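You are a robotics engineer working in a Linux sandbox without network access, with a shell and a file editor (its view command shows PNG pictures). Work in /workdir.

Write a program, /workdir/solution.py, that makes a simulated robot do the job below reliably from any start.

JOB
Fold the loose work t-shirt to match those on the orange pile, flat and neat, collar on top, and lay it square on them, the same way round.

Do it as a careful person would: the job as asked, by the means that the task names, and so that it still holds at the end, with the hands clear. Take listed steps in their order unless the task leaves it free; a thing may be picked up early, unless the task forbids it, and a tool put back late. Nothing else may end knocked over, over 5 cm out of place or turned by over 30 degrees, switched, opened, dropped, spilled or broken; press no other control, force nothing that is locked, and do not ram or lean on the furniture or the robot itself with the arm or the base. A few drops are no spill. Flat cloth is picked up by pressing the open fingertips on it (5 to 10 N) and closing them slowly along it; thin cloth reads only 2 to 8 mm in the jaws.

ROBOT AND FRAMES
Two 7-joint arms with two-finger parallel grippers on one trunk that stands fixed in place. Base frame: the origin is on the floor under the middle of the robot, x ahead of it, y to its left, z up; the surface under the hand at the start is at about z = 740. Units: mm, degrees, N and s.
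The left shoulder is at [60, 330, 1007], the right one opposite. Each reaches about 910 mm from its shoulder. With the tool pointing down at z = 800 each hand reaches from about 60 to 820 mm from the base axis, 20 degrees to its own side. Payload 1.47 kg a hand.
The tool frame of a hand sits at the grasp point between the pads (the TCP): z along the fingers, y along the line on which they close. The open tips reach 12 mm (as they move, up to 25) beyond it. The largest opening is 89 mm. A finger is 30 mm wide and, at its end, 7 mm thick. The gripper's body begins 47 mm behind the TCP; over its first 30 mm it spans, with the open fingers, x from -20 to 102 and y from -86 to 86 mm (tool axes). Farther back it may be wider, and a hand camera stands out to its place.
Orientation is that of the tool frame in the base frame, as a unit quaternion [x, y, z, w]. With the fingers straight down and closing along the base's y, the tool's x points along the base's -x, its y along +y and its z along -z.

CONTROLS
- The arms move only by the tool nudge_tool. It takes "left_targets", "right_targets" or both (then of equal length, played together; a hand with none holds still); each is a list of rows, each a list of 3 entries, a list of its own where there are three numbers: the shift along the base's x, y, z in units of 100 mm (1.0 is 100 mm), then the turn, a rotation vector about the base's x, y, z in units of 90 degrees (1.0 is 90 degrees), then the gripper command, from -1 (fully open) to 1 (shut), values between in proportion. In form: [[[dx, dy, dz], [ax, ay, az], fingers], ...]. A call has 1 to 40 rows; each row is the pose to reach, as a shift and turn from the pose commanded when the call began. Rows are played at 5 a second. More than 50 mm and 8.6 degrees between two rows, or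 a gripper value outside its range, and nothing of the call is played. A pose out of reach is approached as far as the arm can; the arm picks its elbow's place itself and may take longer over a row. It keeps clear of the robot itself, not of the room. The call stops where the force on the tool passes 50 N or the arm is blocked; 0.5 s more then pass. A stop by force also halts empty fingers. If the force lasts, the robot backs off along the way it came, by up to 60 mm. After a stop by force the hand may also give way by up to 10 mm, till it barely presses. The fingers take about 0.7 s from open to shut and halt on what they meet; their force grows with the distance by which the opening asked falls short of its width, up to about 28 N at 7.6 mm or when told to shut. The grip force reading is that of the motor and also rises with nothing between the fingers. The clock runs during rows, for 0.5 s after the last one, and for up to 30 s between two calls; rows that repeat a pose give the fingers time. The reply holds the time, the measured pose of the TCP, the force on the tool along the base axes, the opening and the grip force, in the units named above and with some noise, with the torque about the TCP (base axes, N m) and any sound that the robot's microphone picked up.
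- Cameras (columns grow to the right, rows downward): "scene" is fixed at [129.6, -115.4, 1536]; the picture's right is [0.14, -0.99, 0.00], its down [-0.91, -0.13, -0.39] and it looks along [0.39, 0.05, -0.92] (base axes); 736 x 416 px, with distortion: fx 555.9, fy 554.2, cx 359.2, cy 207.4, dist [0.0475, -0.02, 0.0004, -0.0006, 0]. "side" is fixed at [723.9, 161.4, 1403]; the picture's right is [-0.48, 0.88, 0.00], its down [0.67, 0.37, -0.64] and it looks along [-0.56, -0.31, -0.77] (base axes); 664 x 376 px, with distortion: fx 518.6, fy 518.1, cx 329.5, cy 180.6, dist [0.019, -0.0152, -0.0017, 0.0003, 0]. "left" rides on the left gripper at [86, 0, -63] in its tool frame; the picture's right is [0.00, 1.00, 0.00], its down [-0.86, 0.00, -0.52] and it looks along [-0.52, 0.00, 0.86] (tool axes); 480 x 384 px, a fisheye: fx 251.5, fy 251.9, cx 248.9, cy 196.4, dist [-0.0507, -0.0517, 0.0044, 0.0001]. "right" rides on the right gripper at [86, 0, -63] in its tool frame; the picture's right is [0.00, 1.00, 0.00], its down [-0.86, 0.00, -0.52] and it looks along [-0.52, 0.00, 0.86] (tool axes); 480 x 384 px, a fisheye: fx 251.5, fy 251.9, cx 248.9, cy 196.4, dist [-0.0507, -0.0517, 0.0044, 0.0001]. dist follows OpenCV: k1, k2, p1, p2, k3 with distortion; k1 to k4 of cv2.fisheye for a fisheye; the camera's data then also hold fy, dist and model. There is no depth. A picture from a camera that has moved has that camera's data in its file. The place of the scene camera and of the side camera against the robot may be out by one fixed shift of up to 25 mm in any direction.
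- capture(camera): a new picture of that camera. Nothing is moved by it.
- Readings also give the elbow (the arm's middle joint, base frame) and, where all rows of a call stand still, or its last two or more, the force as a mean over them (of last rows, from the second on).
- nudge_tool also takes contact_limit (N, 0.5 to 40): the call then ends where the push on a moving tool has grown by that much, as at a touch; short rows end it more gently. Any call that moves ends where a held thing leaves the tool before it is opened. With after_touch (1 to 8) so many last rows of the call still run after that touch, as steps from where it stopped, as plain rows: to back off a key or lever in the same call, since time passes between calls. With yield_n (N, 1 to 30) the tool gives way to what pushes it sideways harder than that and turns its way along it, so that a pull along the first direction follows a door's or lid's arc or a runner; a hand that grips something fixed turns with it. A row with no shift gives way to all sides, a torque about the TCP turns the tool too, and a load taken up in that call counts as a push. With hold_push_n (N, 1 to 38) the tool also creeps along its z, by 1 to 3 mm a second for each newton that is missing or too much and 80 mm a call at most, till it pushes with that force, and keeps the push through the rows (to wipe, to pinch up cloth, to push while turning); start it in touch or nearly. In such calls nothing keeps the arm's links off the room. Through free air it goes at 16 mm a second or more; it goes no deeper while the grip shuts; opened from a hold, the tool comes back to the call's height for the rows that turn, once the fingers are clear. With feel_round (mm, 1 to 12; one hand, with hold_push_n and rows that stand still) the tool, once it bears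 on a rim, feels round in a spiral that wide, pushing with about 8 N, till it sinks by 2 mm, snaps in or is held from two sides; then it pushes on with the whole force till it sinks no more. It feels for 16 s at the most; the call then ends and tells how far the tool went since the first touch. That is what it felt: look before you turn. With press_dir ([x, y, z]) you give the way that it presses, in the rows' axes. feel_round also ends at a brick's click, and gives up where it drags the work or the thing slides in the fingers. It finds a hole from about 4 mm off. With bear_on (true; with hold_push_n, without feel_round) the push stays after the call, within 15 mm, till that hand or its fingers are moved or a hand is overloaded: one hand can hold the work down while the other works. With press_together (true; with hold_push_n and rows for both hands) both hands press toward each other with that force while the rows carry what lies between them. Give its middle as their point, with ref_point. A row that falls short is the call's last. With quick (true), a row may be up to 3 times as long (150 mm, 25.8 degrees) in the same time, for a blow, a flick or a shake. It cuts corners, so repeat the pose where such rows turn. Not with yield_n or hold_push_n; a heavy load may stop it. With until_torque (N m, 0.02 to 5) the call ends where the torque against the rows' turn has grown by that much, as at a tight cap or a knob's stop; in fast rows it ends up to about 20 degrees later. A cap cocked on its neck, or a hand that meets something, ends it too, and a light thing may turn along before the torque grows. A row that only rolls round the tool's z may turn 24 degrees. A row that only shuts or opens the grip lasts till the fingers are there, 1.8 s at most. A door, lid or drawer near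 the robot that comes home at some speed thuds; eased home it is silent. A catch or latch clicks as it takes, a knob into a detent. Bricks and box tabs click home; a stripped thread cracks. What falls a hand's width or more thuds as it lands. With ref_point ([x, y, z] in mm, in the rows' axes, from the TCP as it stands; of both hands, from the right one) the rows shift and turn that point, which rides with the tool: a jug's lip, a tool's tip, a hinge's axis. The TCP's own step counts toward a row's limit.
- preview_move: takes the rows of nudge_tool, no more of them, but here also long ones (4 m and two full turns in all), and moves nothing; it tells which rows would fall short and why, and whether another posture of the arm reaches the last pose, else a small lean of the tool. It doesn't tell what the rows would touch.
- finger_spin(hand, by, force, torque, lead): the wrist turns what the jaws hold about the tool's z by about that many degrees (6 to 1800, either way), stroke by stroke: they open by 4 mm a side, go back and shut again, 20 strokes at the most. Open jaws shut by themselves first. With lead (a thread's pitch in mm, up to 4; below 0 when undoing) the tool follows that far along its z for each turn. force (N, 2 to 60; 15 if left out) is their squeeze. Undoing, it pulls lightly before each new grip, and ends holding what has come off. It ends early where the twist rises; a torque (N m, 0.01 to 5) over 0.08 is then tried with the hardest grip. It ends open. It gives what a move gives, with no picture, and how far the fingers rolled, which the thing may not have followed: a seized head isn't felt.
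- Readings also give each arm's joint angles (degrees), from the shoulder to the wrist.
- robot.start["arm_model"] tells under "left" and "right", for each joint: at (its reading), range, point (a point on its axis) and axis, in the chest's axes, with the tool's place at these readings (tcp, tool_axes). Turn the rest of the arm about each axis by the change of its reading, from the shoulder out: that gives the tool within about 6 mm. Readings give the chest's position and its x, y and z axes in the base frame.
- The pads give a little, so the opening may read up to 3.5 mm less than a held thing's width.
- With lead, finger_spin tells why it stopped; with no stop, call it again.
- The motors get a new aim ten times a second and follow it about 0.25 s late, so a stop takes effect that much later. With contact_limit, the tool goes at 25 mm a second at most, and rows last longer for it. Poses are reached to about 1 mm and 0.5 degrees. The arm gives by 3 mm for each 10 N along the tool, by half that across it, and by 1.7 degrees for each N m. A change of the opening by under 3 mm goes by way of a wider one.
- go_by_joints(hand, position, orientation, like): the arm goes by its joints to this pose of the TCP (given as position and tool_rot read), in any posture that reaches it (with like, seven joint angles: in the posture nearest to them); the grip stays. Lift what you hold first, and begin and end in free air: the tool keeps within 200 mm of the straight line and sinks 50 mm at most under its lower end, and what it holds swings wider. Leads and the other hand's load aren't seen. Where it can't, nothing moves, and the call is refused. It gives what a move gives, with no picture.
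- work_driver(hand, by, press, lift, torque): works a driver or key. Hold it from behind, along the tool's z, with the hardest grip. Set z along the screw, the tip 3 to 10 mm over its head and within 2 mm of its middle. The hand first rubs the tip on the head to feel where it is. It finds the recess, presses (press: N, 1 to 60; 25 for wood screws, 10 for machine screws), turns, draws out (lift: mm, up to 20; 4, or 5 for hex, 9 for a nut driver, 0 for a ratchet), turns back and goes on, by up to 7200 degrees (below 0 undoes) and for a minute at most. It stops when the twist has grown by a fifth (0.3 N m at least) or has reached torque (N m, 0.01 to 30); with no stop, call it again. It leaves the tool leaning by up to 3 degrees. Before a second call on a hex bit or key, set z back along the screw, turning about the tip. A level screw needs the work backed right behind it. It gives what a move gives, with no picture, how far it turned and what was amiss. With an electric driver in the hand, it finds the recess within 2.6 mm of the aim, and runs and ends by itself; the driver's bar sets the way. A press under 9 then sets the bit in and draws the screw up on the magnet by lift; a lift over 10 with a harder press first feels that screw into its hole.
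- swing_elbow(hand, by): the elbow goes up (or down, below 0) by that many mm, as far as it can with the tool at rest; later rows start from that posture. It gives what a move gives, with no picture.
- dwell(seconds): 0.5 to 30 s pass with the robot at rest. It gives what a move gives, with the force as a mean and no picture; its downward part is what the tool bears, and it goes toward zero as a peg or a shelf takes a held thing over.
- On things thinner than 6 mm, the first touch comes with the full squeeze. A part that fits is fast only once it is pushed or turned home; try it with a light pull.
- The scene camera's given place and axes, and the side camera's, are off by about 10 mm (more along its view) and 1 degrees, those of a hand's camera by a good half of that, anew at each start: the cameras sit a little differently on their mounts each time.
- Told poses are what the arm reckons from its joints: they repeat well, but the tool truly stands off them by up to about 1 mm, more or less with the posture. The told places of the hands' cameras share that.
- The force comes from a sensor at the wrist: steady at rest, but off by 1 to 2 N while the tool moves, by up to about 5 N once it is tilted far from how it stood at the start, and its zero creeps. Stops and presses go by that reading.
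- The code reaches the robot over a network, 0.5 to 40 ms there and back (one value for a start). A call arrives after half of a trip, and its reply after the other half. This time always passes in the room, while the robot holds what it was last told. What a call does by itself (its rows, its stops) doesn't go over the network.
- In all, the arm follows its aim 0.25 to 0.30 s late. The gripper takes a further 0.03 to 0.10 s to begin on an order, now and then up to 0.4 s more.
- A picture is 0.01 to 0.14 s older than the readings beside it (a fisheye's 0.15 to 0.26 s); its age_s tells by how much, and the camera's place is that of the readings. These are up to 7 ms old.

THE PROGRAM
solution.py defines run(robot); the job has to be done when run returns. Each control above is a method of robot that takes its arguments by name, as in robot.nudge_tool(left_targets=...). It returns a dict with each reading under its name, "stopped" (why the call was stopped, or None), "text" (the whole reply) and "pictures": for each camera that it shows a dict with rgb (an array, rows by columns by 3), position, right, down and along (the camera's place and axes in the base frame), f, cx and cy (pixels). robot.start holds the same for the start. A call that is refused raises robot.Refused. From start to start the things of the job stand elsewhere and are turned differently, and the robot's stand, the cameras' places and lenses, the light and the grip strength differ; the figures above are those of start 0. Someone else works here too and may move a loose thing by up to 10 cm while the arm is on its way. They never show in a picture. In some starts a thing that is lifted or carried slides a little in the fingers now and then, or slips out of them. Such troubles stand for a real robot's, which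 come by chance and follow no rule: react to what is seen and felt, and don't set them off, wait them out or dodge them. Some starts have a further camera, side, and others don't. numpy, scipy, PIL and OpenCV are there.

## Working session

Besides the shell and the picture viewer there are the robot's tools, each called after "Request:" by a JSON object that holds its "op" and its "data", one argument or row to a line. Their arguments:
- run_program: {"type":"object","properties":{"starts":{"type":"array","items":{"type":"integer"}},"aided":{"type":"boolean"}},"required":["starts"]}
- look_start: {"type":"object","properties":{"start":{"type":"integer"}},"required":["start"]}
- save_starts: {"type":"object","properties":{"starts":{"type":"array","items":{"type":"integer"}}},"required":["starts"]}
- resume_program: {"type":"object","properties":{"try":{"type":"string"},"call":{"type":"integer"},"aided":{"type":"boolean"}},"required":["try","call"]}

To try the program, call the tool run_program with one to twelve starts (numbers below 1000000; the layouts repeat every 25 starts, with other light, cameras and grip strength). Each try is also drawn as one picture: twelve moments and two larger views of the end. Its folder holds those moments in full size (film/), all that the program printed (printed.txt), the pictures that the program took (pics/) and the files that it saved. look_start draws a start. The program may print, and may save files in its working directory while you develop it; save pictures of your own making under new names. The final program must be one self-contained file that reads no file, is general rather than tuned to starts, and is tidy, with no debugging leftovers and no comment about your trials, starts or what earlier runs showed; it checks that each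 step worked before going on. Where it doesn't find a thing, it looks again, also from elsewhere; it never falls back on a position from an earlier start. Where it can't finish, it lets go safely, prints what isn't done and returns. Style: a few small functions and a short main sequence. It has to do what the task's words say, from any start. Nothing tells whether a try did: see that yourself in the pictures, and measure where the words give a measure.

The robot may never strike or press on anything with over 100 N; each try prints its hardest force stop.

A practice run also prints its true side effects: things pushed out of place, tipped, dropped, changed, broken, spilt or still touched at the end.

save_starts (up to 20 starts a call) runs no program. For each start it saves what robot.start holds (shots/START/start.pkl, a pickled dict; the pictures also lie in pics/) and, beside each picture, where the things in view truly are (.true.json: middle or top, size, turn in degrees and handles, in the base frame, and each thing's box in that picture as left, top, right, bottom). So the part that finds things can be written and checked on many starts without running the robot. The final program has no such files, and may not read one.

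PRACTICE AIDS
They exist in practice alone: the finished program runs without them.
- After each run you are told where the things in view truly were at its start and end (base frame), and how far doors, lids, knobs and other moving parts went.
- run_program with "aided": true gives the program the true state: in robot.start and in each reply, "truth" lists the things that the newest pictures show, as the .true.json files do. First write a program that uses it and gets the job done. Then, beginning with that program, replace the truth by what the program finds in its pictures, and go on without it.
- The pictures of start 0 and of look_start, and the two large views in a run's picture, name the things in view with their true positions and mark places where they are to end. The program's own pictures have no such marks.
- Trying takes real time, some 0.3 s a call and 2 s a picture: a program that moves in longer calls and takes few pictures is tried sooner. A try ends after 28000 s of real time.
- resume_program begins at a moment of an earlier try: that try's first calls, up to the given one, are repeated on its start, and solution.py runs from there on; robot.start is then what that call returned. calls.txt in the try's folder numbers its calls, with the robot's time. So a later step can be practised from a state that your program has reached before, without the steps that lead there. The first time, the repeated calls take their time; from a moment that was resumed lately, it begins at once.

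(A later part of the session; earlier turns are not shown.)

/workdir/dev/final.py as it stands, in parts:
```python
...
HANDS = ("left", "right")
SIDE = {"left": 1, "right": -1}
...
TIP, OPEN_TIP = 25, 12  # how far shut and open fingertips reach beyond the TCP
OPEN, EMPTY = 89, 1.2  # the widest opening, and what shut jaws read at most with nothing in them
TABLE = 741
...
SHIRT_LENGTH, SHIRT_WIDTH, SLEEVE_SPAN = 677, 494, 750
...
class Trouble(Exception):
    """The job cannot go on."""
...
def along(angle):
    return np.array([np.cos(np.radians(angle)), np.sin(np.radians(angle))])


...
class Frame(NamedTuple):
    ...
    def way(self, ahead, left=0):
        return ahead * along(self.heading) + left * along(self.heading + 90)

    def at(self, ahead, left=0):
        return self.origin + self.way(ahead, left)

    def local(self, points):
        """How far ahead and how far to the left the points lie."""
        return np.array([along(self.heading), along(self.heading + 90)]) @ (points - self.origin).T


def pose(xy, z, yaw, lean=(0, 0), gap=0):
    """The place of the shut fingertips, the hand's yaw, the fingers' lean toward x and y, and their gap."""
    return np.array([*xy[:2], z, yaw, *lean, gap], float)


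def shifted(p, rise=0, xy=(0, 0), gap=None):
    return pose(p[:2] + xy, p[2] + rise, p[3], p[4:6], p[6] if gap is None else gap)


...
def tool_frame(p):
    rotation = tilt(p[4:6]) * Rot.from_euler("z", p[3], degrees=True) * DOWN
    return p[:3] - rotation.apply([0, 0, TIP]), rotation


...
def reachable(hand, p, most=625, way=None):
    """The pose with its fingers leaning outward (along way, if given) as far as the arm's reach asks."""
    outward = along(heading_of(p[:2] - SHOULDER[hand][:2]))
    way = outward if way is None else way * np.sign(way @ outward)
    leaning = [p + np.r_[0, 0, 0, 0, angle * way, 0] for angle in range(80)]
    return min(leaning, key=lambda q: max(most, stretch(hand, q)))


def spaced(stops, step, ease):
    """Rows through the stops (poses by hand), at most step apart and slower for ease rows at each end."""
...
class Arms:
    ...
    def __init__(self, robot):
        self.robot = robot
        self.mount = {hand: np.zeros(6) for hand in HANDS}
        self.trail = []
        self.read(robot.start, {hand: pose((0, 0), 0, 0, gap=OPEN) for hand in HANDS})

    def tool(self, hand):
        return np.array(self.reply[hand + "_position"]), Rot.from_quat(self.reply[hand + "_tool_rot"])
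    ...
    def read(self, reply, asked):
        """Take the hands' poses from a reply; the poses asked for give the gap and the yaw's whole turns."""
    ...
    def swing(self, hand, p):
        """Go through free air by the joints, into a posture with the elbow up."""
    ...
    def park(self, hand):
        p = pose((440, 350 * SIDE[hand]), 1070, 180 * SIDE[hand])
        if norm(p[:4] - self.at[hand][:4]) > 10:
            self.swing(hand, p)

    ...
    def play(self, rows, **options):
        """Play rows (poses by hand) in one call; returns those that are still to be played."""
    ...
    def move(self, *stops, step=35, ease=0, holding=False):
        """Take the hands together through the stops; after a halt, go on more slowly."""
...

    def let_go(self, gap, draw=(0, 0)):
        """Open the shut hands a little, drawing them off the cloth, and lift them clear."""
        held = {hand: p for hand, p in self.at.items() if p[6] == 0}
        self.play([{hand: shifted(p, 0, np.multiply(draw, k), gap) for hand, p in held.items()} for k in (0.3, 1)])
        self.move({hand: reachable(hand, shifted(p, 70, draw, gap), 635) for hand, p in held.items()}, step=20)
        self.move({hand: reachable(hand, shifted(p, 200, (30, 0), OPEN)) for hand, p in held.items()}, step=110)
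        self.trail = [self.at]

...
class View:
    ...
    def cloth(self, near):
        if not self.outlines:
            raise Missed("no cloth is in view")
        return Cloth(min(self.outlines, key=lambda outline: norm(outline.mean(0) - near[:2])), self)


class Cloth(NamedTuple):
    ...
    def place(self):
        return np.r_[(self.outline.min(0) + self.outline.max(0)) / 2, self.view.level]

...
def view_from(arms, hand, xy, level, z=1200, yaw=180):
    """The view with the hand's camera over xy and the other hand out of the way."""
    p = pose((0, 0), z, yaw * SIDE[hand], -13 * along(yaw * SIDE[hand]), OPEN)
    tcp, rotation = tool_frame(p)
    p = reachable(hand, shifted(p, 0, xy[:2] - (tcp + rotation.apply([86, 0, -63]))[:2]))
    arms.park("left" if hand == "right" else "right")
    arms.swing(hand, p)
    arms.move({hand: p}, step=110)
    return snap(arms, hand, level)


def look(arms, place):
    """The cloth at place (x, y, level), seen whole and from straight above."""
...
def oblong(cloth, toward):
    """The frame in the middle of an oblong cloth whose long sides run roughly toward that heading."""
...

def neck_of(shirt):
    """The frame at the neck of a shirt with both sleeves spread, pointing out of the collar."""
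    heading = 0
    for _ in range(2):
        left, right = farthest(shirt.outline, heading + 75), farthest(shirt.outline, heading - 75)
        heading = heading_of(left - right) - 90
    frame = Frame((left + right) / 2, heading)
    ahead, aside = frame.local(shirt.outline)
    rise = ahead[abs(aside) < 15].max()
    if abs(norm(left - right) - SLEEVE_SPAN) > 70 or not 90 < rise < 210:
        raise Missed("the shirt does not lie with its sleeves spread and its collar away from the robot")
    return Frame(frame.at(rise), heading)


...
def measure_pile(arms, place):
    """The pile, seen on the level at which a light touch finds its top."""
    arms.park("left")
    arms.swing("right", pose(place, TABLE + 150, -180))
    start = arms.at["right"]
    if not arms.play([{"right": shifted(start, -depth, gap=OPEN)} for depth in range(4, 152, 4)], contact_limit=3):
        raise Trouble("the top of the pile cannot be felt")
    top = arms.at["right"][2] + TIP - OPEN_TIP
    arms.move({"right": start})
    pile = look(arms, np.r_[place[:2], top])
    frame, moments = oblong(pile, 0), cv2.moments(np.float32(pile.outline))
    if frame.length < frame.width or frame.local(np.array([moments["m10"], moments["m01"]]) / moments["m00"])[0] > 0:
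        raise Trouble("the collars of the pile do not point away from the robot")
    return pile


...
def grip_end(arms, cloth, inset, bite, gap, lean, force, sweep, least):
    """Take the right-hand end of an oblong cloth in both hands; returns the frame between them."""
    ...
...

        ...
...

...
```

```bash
              step=40, ease=2, holding=True)
    arms.move(across(820, 510, 42, 75, 68), across(680, 360, 20, 70, 45), across(455, 150, 0, 45, 15),
              across(310, 40, 0, 15, 0), across(285, 15, 0, 8, 0), ease=1)
    arms.let_go(30)
    return np.array([515, y + 10, FLAT])


def fold_side(arms, shirt, width):
    """Fold the far side and its sleeve over, so that the shirt becomes that wide."""
    fold, corner, tip = loose_side(shirt)
    grips = {"left": pose(tip + fold.way(-27, 18), TABLE + 9, fold.heading + 277, gap=40),
             "right": pose(corner + fold.way(-3, 24), TABLE + 9, fold.heading - 90, gap=40)}
    radius = {hand: fold.local(p[:2])[0] - width - 18 for hand, p in grips.items()}
    grips = {hand: p for hand, p in grips.items() if radius[hand] > 15}
    if not grips:
        raise Trouble("the side of the shirt has not folded straight")
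    for hand, p in grips.items():
        arms.swing(hand, shifted(p, 200))
    pinch(arms, shirt, {hand: reachable(hand, p, 642) for hand, p in grips.items()}, 5)

    def on_arc(hand, part):
        p, r = grips[hand], radius[hand]
        xy, rise = p[:2] + fold.way(r * (np.cos(np.pi * part) - 1)), 0.7 * r * np.sin(np.pi * part) + 8 + 14 * part
        return reachable(hand, pose(xy, TABLE + rise, p[3] - (14 * part if hand == "left" else 0)), 635)

    arms.move(*({hand: on_arc(hand, part) for hand in grips} for part in np.linspace(0.1, 1, 10)), step=30, ease=1)
    arms.let_go(36)
    return np.r_[fold.at(width / 2), FLAT + 4]


def fold_up(arms, strip, length):
    """Fold the hem up toward the collar, so that the packet becomes that long."""
    if oblong(strip, -90).length < SHIRT_LENGTH - 70:
        raise Trouble("the hem has not folded up straight")
    grip = grip_end(arms, strip, inset=38, bite=26, gap=42, lean=6, force=6, sweep=21, least=EMPTY)

    def way(*stops):
        return [abreast(grip, ahead, TABLE + rise) for ahead, rise in stops]

    arms.move(*way((0, 60), (10, 160), (20, 240)), step=30, ease=1, holding=True)
    arms.move(*way((-80, 265), (-200, 290), (-310, 260)), ease=1, holding=True)
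    collar = grip.local(snap(arms, "left", strip.view.level).cloth(grip.at(-400)).outline)[0].min()
    end = collar + 2 * length - grip.length + 34
    arms.move(*way((end + 110, 190), (end + 40, 95), (end, 34)), step=30, ease=1)
    arms.let_go(44)
    return np.r_[grip.at(collar + length / 2), FLAT + 11]


def slide(arms, pile, to):
    """Push the pile sideways, at its foot, till it is abreast of that point; returns it as it then lies."""
    for _ in range(TRIES):
        frame = oblong(pile, 0)
        by = frame.local(to)[1]
        if abs(by) < 15:
            return pile
        way = frame.way(0, np.sign(by))

        def behind(travel, rise=0):
            p = pose(frame.at(4) + way * (travel - frame.width / 2 - 19), TABLE - 8 + rise, frame.heading - 90, 6 * way, OPEN)
            return {"right": reachable("right", p, 635) if rise > 20 else p}

        arms.swing("right", behind(-30, 170)["right"])
        if not pile.has_moved(snap(arms, "right", pile.view.level), behind(0)["right"][:2]):
            arms.move(behind(-30, 90), behind(-30, 20), behind(-30), step=25)
            arms.move(behind(abs(by)), step=14, ease=1)
            arms.move(behind(abs(by) - 25), behind(abs(by) - 25, 170), step=25)
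            pile = look(arms, pile.place() + (*way * abs(by), 0))
        else:
            pile = look(arms, pile.place())
    raise Trouble("the pile does not slide to where it should")


def within_reach(pile, packet):
    """Where the left hand, too, reaches over the pile's far end, with room left beside the packet."""
    frame = oblong(pile, 0)
    needed = min(range(0, 400, 5), key=lambda by: max(780, norm(frame.at(200, 95 + by) - SHOULDER["left"][:2])))
    room = packet.outline[:, 1].min() - pile.outline[:, 1].max() - 122
    return frame.at(0, min(max(needed, -370 - frame.origin[1]), room))


def lay_on(arms, packet, pile):
    """Hang the packet by its fold, turn it, and lay it on the pile from the collar end toward the robot."""
    if packet.view.level > pile.view.level:
        raise Trouble("the shirt has not come to lie on the pile")
    grip = grip_end(arms, packet, inset=52, bite=38, gap=48, lean=9, force=8, sweep=0, least=5.8)
    goal, top, hang = oblong(pile, 0)._replace(width=grip.width), pile.view.level, grip.length - 15
    arms.move(*(abreast(grip, ahead, TABLE + rise) for ahead, rise in ((0, 70), (-25, 200), (-50, 330), (-50, 445))),
              ease=1, holding=True)

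    def carried(part):
        origin = grip.at(-50) + (goal.at(194) - grip.at(-50)) * (part, part ** 2)
        heading = grip.heading + (goal.heading - grip.heading) * min(1, 1.25 * part)
        z = np.interp(part, (0, 1), (TABLE + 445, top + hang + 25))
        return abreast(Frame(origin, heading, 0, grip.width), 0, z, 35 * part)

    arms.move(*map(carried, np.linspace(0.1, 1, 10)), ease=3, holding=True)
    end = 26 - grip.length / 2
    way = (194, hang - 8, 35), (139, hang - 33, 35), (end + 175, 200, 20), (end + 70, 100, 5), (end + 25, 52, 0), (end, 26, 0)
    arms.move(*(abreast(goal, ahead, top + rise, lean) for ahead, rise, lean in way), step=30, ease=1)
    arms.let_go(32, goal.way(-9))
    return pile.place() + (0, 0, 15)


# ---------------------------------------------------------------- the job

def work(arms, cloth, step, argument, is_done):
    """Do a step and look at the cloth, till it shows the step done; returns it as it then lies."""
    why = "it does not lie as it should"
    for _ in range(TRIES):
        try:
            place = step(arms, cloth, argument)
        except Missed as miss:
            arms.go_back()
            place, why = cloth.place(), miss
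        cloth = look(arms, place)
        if is_done(cloth):
            return cloth
    raise Trouble(f"{step.__name__.replace('_', ' ')}: {why}")


def fold_shirt(arms):
    """Returns the folded shirt and the pile."""
    shirt, pile = find_both(arms)
    for hand in ("right", "left"):
        calibrate(arms, hand, shirt.place())
    shirt = work(arms, look(arms, shirt.place()), turn_over, pile.outline[:, 1].max(), lies_open)
    pile = measure_pile(arms, pile.place())
    size = oblong(pile, 0)
    strip = work(arms, shirt, fold_side, size.width + 6, lambda cloth: np.ptp(oblong(cloth, -90).local(cloth.outline)[1]) < size.width + 60)
    packet = work(arms, strip, fold_up, size.length + 6, lambda cloth: oblong(cloth, -90).length < size.length + 60)
    return packet, look(arms, pile.place())


def stack(arms, packet, pile):
    """Bring the pile near, lay the packet on it, and put the pile back whatever comes of that."""
    home = oblong(pile, 0).origin
    pile = slide(arms, pile, within_reach(pile, packet))
    frame = oblong(pile, 0)
    try:
        pile = work(arms, packet, lay_on, pile, lambda cloth: norm(frame.local(cloth.place()[:2])) < 80)
    except (Trouble, arms.robot.Refused):
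        arms.go_back()
        slide(arms, look(arms, pile.place()), home)
        raise
    overhang = max(abs(frame.local(pile.outline)).max(axis=1) - (frame.length / 2, frame.width / 2))
    slide(arms, pile, home)
    if overhang > 30:
        raise Trouble(f"the shirt lies on the pile, but stands out by {overhang:.0f} mm")


def run(robot):
    arms = Arms(robot)
    try:
        stack(arms, *fold_shirt(arms))
        print("Done: the shirt lies folded on the pile.")
    except (Trouble, robot.Refused) as why:
        print("Not done:", why)
        arms.go_back()
EOF
cat > dev/spy.py <<'EOF'


# ======== development only
import time as _time, traceback as _tb
_T0, _LOG = _time.time(), []
np.set_printoptions(suppress=True, precision=1, linewidth=200)


def log(*a):
    _LOG.append(" ".join(str(x) for x in a))
    open("log.txt", "w").write("\n".join(_LOG) + "\n")


class Spy:
    def __init__(self, robot):
        self.robot, self.start, self.Refused, self.n, self.last = robot, robot.start, robot.Refused, 0, robot.start

    def __getattr__(self, name):
        def call(**kw):
            self.n += 1
            r = getattr(self.robot, name)(**kw)
            self.last = r
            I = lambda v: [int(round(x)) for x in v]
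            where = "/".join(f.name for f in _tb.extract_stack()[:-1] if f.name in globals() and f.name not in ("run", "work", "fold_shirt", "stack", "wrapped", "snap"))
            if name == "capture":
                log("#%d capture %s %s" % (self.n, kw["camera"], where))
                for t in r.get("truth") or []:
                    log("TRUTH", where, {k: v for k, v in t.items() if k in ("name", "centre", "yaw", "corners", "own_corners", "neck", "top_z")})
            elif name != "dwell":
                short = [x for x in r["text"].split("\n") if "out of reach" in x or "short" in x]
                log("#%d %s %s t=%.1f wall=%.0f" % (self.n, name[:5], where, r["clock"], _time.time() - _T0), "STOP " + r["stopped"] if r["stopped"] else "", "SHORT %s" % short if short else "",
                    *[f"| {h[0]} p={I(r[h+'_position'])} F={r[h+'_contact_force']} w={r[h+'_gripper_width']} g={r[h+'_finger_force']} q={I(r[h+'_joint angles'])}" for h in HANDS])
            return r
        return call


def _show(x):
    if isinstance(x, Cloth):
        try:
            return "cloth at %s %s" % (x.place(), _show(oblong(x, 0 if x.place()[1] < -150 else -90)))
        except Exception as e:
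            return "cloth at %s (%r)" % (x.place(), e)
    if isinstance(x, Frame):
        return "frame %s" % np.round([*x.origin, x.heading, x.length, x.width], 1).tolist()
    if isinstance(x, tuple):
        return [_show(y) for y in x]
    return x


def _watch(name):
    inner = globals()[name]
    def wrapped(*a, **kw):
        try:
            out = inner(*a, **kw)
        except Exception as e:
            log("RAISED", name, repr(e))
            raise
        log("GOT", name, a[0].mount[a[1]] if name == "calibrate" else _show(out))
        return out
    wrapped.__name__ = name
    globals()[name] = wrapped


for _n in "calibrate look neck_of hem_of loose_side measure_pile grip_end pinch slide within_reach turn_over fold_side fold_up lay_on".split():
    _watch(_n)
_run = run


def run(robot):
    try:
        _run(Spy(robot))
    except Exception:
        log(_tb.format_exc())
        print("crashed")
EOF
cat dev/final.py dev/spy.py > solution.py; python -c "import solution"; wc dev/final.py
cat > dev/t5.py <<'EOF'
import sys,glob,ast,time; sys.path.insert(0,'dev')
from ov import load
import final as F, numpy as np, pickle
from final import *
np.set_printoptions(suppress=True,precision=1,linewidth=200)
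class A: pass
cal=pickle.load(open('dev/cal.pkl','rb')); R=[];Q=[]
for d in sorted(glob.glob('runs/028_*')):
    t=[ast.literal_eval(l[l.index('{'):]) for l in open(d+'/log.txt') if l.startswith('TRUTH start') and 'loose' in l][0]
    N=np.array(t['neck'][:2]); HL,HR,SR,SL=[np.array(c[:2]) for c in t['own_corners']]
    for h in HANDS:
        pics=[load(f) for f in sorted(glob.glob(d+f'/pics/*_{h}.png'))[2:]]
        it=iter([pics[i] for i in (0,1,6,4)]*4)
        a=A(); a.mount={h:np.zeros(6)}
        F.view_from=lambda *x: View(next(it),np.zeros(6),FLAT)
        t0=time.time(); calibrate(a,h,np.array(t['centre'])); dt=time.time()-t0
        c=View(pics[0],a.mount[h],FLAT).cloth(np.array(t['centre'])); n=neck_of(c); m=hem_of(c,n)
        R.append(np.r_[n.local(N),m.local((HL+HR)/2),m.heading-heading_of(HL-HR)+90,a.mount[h]-cal[d,h]])
        print(d[9:],h[0],a.mount[h],R[-1][:5],c.is_whole(),lies_open(c),round(dt,1))
    ts=[ast.literal_eval(l[l.index('{'):]) for l in open(d+'/log.txt') if l.startswith('TRUTH pile') and 'folded' in l]
    t=max(ts,key=lambda t:t['centre'][2]); P=np.array(t['centre'][:2]); ph=t['yaw']+90
    c=View(pics[9],a.mount[h],799).cloth(P); f=oblong(c,0); Q.append(np.r_[f.local(P),f.heading-ph,f.length,f.width])
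print(np.mean(R,0),np.std(R,0)); print(np.mean(Q,0),np.std(Q,0))
for d in sorted(glob.glob('runs/026_*')):
    fs=sorted(glob.glob(d+'/pics/*_left.png'))
    cs=[View(load(fs[i]),np.zeros(6),FLAT).cloth(np.array([450,100])) for i in (1,5,9)]
    print(d,[lies_open(c) for c in cs],[np.r_[f.origin,f[1:]] for f in (oblong(c,-90) for c in cs[1:])])
EOF
python dev/t5.py
```

```text
  650  3991 31149 dev/final.py
start100 l [ 3.7 -0.4  4.1  0.3  0.4 -0.4] [ 1.9 -0.8 -1.  -0.6 -0.1] True False 0.3
start100 r [ 3.2  7.   2.  -0.3 -0.3  0.3] [-0.   0.6 -1.1 -0.4 -0. ] True False 0.2
start101 l [ 2.  -2.5 -3.3  0.4  0.3  0.3] [ 1.5  2.1  0.1 -0.1  0. ] False False 0.2
start101 r [-3.1  2.8  2.7 -0.   0.8  0.5] [ 0.1  2.2 -1.3  0.4 -0. ] False False 0.3
start102 l [ 4.9  1.  -2.1 -0.2 -0.4 -0.2] [ 1.9 -1.2 -0.2 -2.6  0.2] True False 0.3
start102 r [ 0.2 -1.9 -4.5  0.3  0.4  0.4] [ 1.9  0.2 -0.1 -1.5  0. ] True False 0.3
start103 l [ 1.2  7.1 -1.9 -0.1  0.1 -0.1] [ 0.2 -1.7 -1.5 -1.5  0.3] False False 0.3
start103 r [ 4.4 -4.   7.6 -0.6 -0.3 -0.3] [-0.1  1.3 -1.5  1.1 -0. ] False False 0.3
start104 l [  2.3   0.1 -14.2   0.4   0.7  -0.1] [ 2.6  1.1  2.  -1.  -0.3] False False 0.3
start104 r [ 4.2 -3.4  5.7  0.3  0.8  0.7] [ 2.   1.8  2.   0.1 -0.1] False False 0.3
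start105 l [ 3.9  2.4  5.3 -0.3  0.1 -0.4] [ 1.7 -0.7  0.5  0.1 -0. ] True False 0.2
start105 r [4.3 1.9 1.9 0.  0.6 0.3] [ 1.3  0.  -0.8  0.2 -0.6] False False 0.2
start106 l [ 4.   1.5  0.2  0.7 -0.4  0.4] [1.7 4.  0.7 0.9 0.1] False False 0.3
start106 r [ 5.6  2.4  1.7  0.   0.2 -0.1] [ 2.5  3.1  2.3 -0.3  0.2] False False 0.3
start111 l [ 4.3  1.1  7.3  0.2  0.4 -0.7] [ 2.5  1.3  0.5 -0.6 -0.1] True False 0.2
start111 r [ 3.4 -0.1 -1.6 -0.4 -0.3  0.3] [ 2.6 -0.7  0.8 -2.8 -0.1] False False 0.3
start112 l [ 4.8 -3.6  8.5  0.2  0.4  0.1] [ 2.8 -0.6  0.3 -2.3  0.2] True False 0.2
start112 r [ -3.5  -0.2 -10.7  -0.3   1.    0.4] [-1.2 -2.  -2.1 -1.1  0.1] True False 0.3
start116 l [-0.1 -0.2  2.3  0.2  0.2  0.2] [-0.5 -1.2 -0.9 -1.4  0.1] True False 0.3
start116 r [ 6.5  3.8 -2.7  0.   0.8  0.4] [ 0.6 -2.6 -0.5 -1.5  0.1] True False 0.2
start122 l [-0.3  1.7 -4.  -0.4 -0.3  0.1] [-0.7 -1.  -1.5 -1.9  0.3] True False 0.2
start122 r [ 2.1 -0.6 -2.4  0.1  0.3  0.3] [-0.7 -2.  -1.4 -1.7  0. ] True False 0.2
start123 l [ 1.6  1.2 -4.1  0.2 -0.2 -0.5] [ 2.9 -0.8 -0.  -2.3  0.3] True False 0.3
start123 r [ 1.7  2.  -2.6 -0.2 -0.2 -0.3] [ 3.   2.   1.3 -0.2 -0. ] False False 0.3
[ 1.3  0.2 -0.1 -0.9  0.   0.2 -0.1 -1.3 -0.1 -0.   0. ] [1.3 1.7 1.2 1.1 0.2 0.6 0.6 0.7 0.1 0.  0.1]
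[  1.8   1.1   0.5 348.9 271.5] [5.4 2.  0.4 6.6 1.4]
runs/026_start0 [np.True_, np.False_, np.False_] [array([410.8, 111.8, -91.1, 705.6, 277. ]), array([405.7, 153.6, -93.2, 360.3, 286.7])]
runs/026_start1 [np.True_, np.False_, np.False_] [array([402.9,  98.2, -93.2, 707.5, 275.4]), array([439. , 154.8, -90.8, 362.8, 279.9])]
runs/026_start19 [np.True_, np.False_, np.False_] [array([413.2, 100.7, -90.7, 686.6, 270.6]), array([424.3, 153.9, -89.9, 357.8, 273.5])]
runs/026_start2 [np.True_, np.False_, np.False_] [array([405.2, 112.3, -91.2, 721.3, 279. ]), array([409.9, 152.1, -88.5, 369.5, 275.5])]
runs/026_start24 [np.True_, np.False_, np.False_] [array([401.4, 102.9, -93.3, 698.9, 265.9]), array([409.3, 151.3, -91.9, 357.4, 264.9])]
runs/026_start3 [np.True_, np.False_, np.False_] [array([402.8, 100.2, -93. , 703.2, 282. ]), array([430.4, 148. , -89.6, 367. , 283.3])]
runs/026_start4 [np.True_, np.False_, np.False_] [array([404.8,  97.4, -91.9, 693.5, 276. ]), array([402.1, 155.8, -89.7, 353.7, 278.5])]
runs/026_start5 [np.True_, np.False_, np.False_] [array([417.8, 100.8, -92.3, 708.3, 273. ]), array([415.9, 148.7, -92.4, 363.6, 286.3])]
runs/026_start6 [np.True_, np.False_, np.False_] [array([414.5,  91.5, -92.2, 685.5, 275.4]), array([413.6, 150.7, -92.8, 348.9, 275.9])]
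runs/026_start7 [np.True_, np.False_, np.False_] [array([412.8,  92.8, -92. , 715.1, 279.5]), array([415.9, 158.7, -92.5, 359.8, 291. ])]
runs/026_start8 [np.True_, np.False_, np.False_] [array([417. ,  94.8, -90.7, 698.5, 276.1]), array([417.5, 144.1, -90.5, 359.2, 281.6])]
runs/026_start9 [np.True_, np.False_, np.False_] [array([402. ,  93. , -91.7, 705. , 275. ]), array([426.9, 160. , -90. , 354. , 279. ])]
```

```bash
cd /workdir; python - <<'EOF'
s=open('dev/final.py').read()
def rep(a,b):
    global s
    assert s.count(a)==1,(s.count(a),a)
    s=s.replace(a,b)
rep('''        self.trail = []
        self.read(robot.start, {hand: pose((0, 0), 0, 0, gap=OPEN) for hand in HANDS})
''','''        self.read(robot.start, {hand: pose((0, 0), 0, 0, gap=OPEN) for hand in HANDS})
        self.trail = [self.at]
''')
rep('''    def let_go(self, gap''','''    def feel(self, hand, p, force):
        """Move slowly toward the pose; returns whether the hand touched something on the way."""
        self.play(spaced([{hand: self.at[hand]}, {hand: p}], 4.5, 0), contact_limit=force)
        return bool(self.reply["stopped"])

    def let_go(self, gap''')
rep('''    arms.swing(hand, p)
    arms.move({hand: p}, step=110)
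    return snap''','''    arms.swing(hand, p)
    return snap''')
rep('''    p = pose((0, 0), z, yaw * SIDE[hand], -13 * along(yaw * SIDE[hand]), OPEN)
    tcp, rotation = tool_frame(p)
    p = reachable(hand, shifted(p, 0, xy[:2] - (tcp + rotation.apply([86, 0, -63]))[:2]))
    arms.park("left" if hand == "right" else "right")
    arms.swing(hand, p)
''','''    p = pose((0, 0), z, yaw * SIDE[hand], -13 * along(yaw * SIDE[hand]))
    tcp, rotation = tool_frame(p)
    arms.park("left" if hand == "right" else "right")
    arms.swing(hand, shifted(p, 0, xy - (tcp + rotation.apply(LENS))[:2]))
''')
rep('''OPEN, EMPTY = 89''','''LENS = (86, 0, -63)  # the hand camera's place in the tool frame
OPEN, EMPTY = 89''')
rep('''    start = arms.at["right"]
    if not arms.play([{"right": shifted(start, -depth, gap=OPEN)} for depth in range(4, 152, 4)], contact_limit=3):
        raise Trouble("the top of the pile cannot be felt")
    top = arms.at["right"][2] + TIP - OPEN_TIP
    arms.move({"right": start})
''','''    if not arms.feel("right", shifted(arms.at["right"], -150), 3):
        raise Trouble("the top of the pile cannot be felt")
    top = arms.at["right"][2] + TIP - OPEN_TIP
    arms.move({"right": shifted(arms.at["right"], 120)})
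''')
a=s.index('        def behind(travel'); b=s.index('    raise Trouble("the pile does not slide')
s=s[:a]+'''        foot = pose(frame.at(4) - way * (frame.width / 2 + 49), TABLE - 8, frame.heading - 90, 6 * way, OPEN)
        arms.swing("right", shifted(foot, 170))
        arms.move({"right": reachable("right", shifted(foot, 100), 640)})
        travel = 0 if arms.feel("right", foot, 8) else abs(by)
        if travel:
            arms.move({"right": shifted(foot, 0, way * (travel + 30))}, step=14, ease=1)
        clear = shifted(arms.at["right"], 0, -25 * way)
        arms.move({"right": clear}, {"right": reachable("right", shifted(clear, 170))}, step=25)
        pile = look(arms, pile.place() + (*way * travel, 0))
'''+s[b:]
s=s.replace('''        way = frame.way(0, np.sign(by))

        foot''','''        way = frame.way(0, np.sign(by))
        foot''')
rep('''    if packet.view.level > pile.view.level:
        raise Trouble("the shirt has not come to lie on the pile")
    grip = grip_end(arms, packet, inset=52, bite=38, gap=48, lean=9, force=8, sweep=0, least=5.8)
    goal, top, hang = oblong(pile, 0)._replace(width=grip.width), pile.view.level, grip.length - 15
''','''    goal = oblong(pile, 0)
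    if not is_oblong(packet, goal.length, goal.width):
        raise Trouble("the packet has come undone")
    grip = grip_end(arms, packet, inset=52, bite=38, gap=48, lean=9, force=8, sweep=0, least=5.8)
    goal, top, hang = goal._replace(width=grip.width), pile.view.level, grip.length - 15
''')
rep('''def neck_of(shirt):''','''def is_oblong(cloth, length, width):
    """Whether the cloth lies across the table as an oblong of about that size, with nothing sticking out."""
    frame = oblong(cloth, -90)
    return abs(frame.length - length) < 60 and frame.width > width - 50 and np.ptp(frame.local(cloth.outline)[1]) < width + 55


def neck_of(shirt):''')
rep('''lambda cloth: np.ptp(oblong(cloth, -90).local(cloth.outline)[1]) < size.width + 60)''','''lambda cloth: is_oblong(cloth, SHIRT_LENGTH + 20, size.width))''')
rep('''lambda cloth: oblong(cloth, -90).length < size.length + 60)''','''lambda cloth: is_oblong(cloth, size.length, size.width))''')
open('dev/final.py','w').write(s)
EOF
cat dev/final.py dev/spy.py > solution.py; python -c "import solution"
```

```text
(no output)
```

Request:
{"op": "run_program", "data": {
  "starts": [100,101,122,123],
  "aided": true
}}

```text
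start 100: the program ran to its end; ended at 274 s after 138 calls; force stops 0; side effects: none; picture: runs/029_start100/film.png
truly, at the start (base frame, mm): loose work t-shirt middle [455.0, 51.0, 744.0], its own corners (two of the hem, then the upper outer ends) [[474.0, 364.0, 747.0], [642.0, -100.0, 746.0], [534.0, -328.0, 741.0], [531.0, 395.0, 741.0]], the middle of its top edge [664.0, 34.0, 742.0], 64% lying open
truly, at the end (base frame, mm): loose work t-shirt middle [404.0, -571.0, 813.0], its own corners (two of the hem, then the upper outer ends) [[531.0, -445.0, 804.0], [549.0, -655.0, 805.0], [485.0, -536.0, 822.0], [469.0, -594.0, 807.0]], the middle of its top edge [594.0, -556.0, 800.0], 29% lying open; folded orange t-shirt middle [430.0, -567.0, 789.0], turned -86.0 degrees
Done: the shirt lies folded on the pile.

start 101: the program ran to its end; ended at 275 s after 138 calls; force stops 0; side effects: none; picture: runs/029_start101/film.png
truly, at the start (base frame, mm): loose work t-shirt middle [454.0, 44.0, 744.0], its own corners (two of the hem, then the upper outer ends) [[427.0, 357.0, 747.0], [662.0, -77.0, 746.0], [589.0, -319.0, 741.0], [478.0, 396.0, 741.0]], the middle of its top edge [664.0, 58.0, 742.0], 64% lying open
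truly, at the end (base frame, mm): loose work t-shirt middle [513.0, -596.0, 814.0], its own corners (two of the hem, then the upper outer ends) [[637.0, -491.0, 804.0], [664.0, -651.0, 804.0], [581.0, -534.0, 828.0], [576.0, -618.0, 810.0]], the middle of its top edge [700.0, -546.0, 800.0], 29% lying open; folded orange t-shirt middle [535.0, -582.0, 789.0], turned -77.0 degrees
Done: the shirt lies folded on the pile.

start 122: the program ran to its end; ended at 273 s after 138 calls; force stops 0; side effects: none; picture: runs/029_start122/film.png
truly, at the start (base frame, mm): loose work t-shirt middle [458.0, -18.0, 744.0], its own corners (two of the hem, then the upper outer ends) [[469.0, 296.0, 747.0], [648.0, -165.0, 746.0], [545.0, -396.0, 741.0], [526.0, 328.0, 741.0]], the middle of its top edge [667.0, -31.0, 742.0], 64% lying open
truly, at the end (base frame, mm): loose work t-shirt middle [409.0, -652.0, 813.0], its own corners (two of the hem, then the upper outer ends) [[559.0, -576.0, 813.0], [543.0, -746.0, 803.0], [501.0, -639.0, 817.0], [467.0, -684.0, 819.0]], the middle of its top edge [598.0, -654.0, 800.0], 29% lying open; folded orange t-shirt middle [436.0, -649.0, 789.0], turned -94.0 degrees
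Done: the shirt lies folded on the pile.

start 123: the program ran to its end; ended at 88 s after 63 calls; force stops 0; side effects: none; picture: runs/029_start123/film.png
truly, at the start (base frame, mm): loose work t-shirt middle [530.0, 119.0, 744.0], its own corners (two of the hem, then the upper outer ends) [[550.0, 432.0, 747.0], [717.0, -32.0, 746.0], [608.0, -261.0, 741.0], [607.0, 463.0, 741.0]], the middle of its top edge [739.0, 102.0, 742.0], 64% lying open; folded orange t-shirt middle [529.0, -457.0, 789.0], turned -96.0 degrees
truly, at the end (base frame, mm): loose work t-shirt middle [480.0, 53.0, 744.0], its own corners (two of the hem, then the upper outer ends) [[505.0, 360.0, 749.0], [662.0, -105.0, 748.0], [533.0, -312.0, 746.0], [562.0, 392.0, 741.0]], the middle of its top edge [691.0, 29.0, 742.0], 61% lying open; folded orange t-shirt middle [529.0, -457.0, 789.0], turned -96.0 degrees; folded orange t-shirt middle [539.0, -469.0, 769.0], turned -95.0 degrees; folded orange t-shirt middle [544.0, -466.0, 749.0], turned -97.0 degrees
Not done: turn over: the shirt does not lie with its sleeves spread and its collar away from the robot
```

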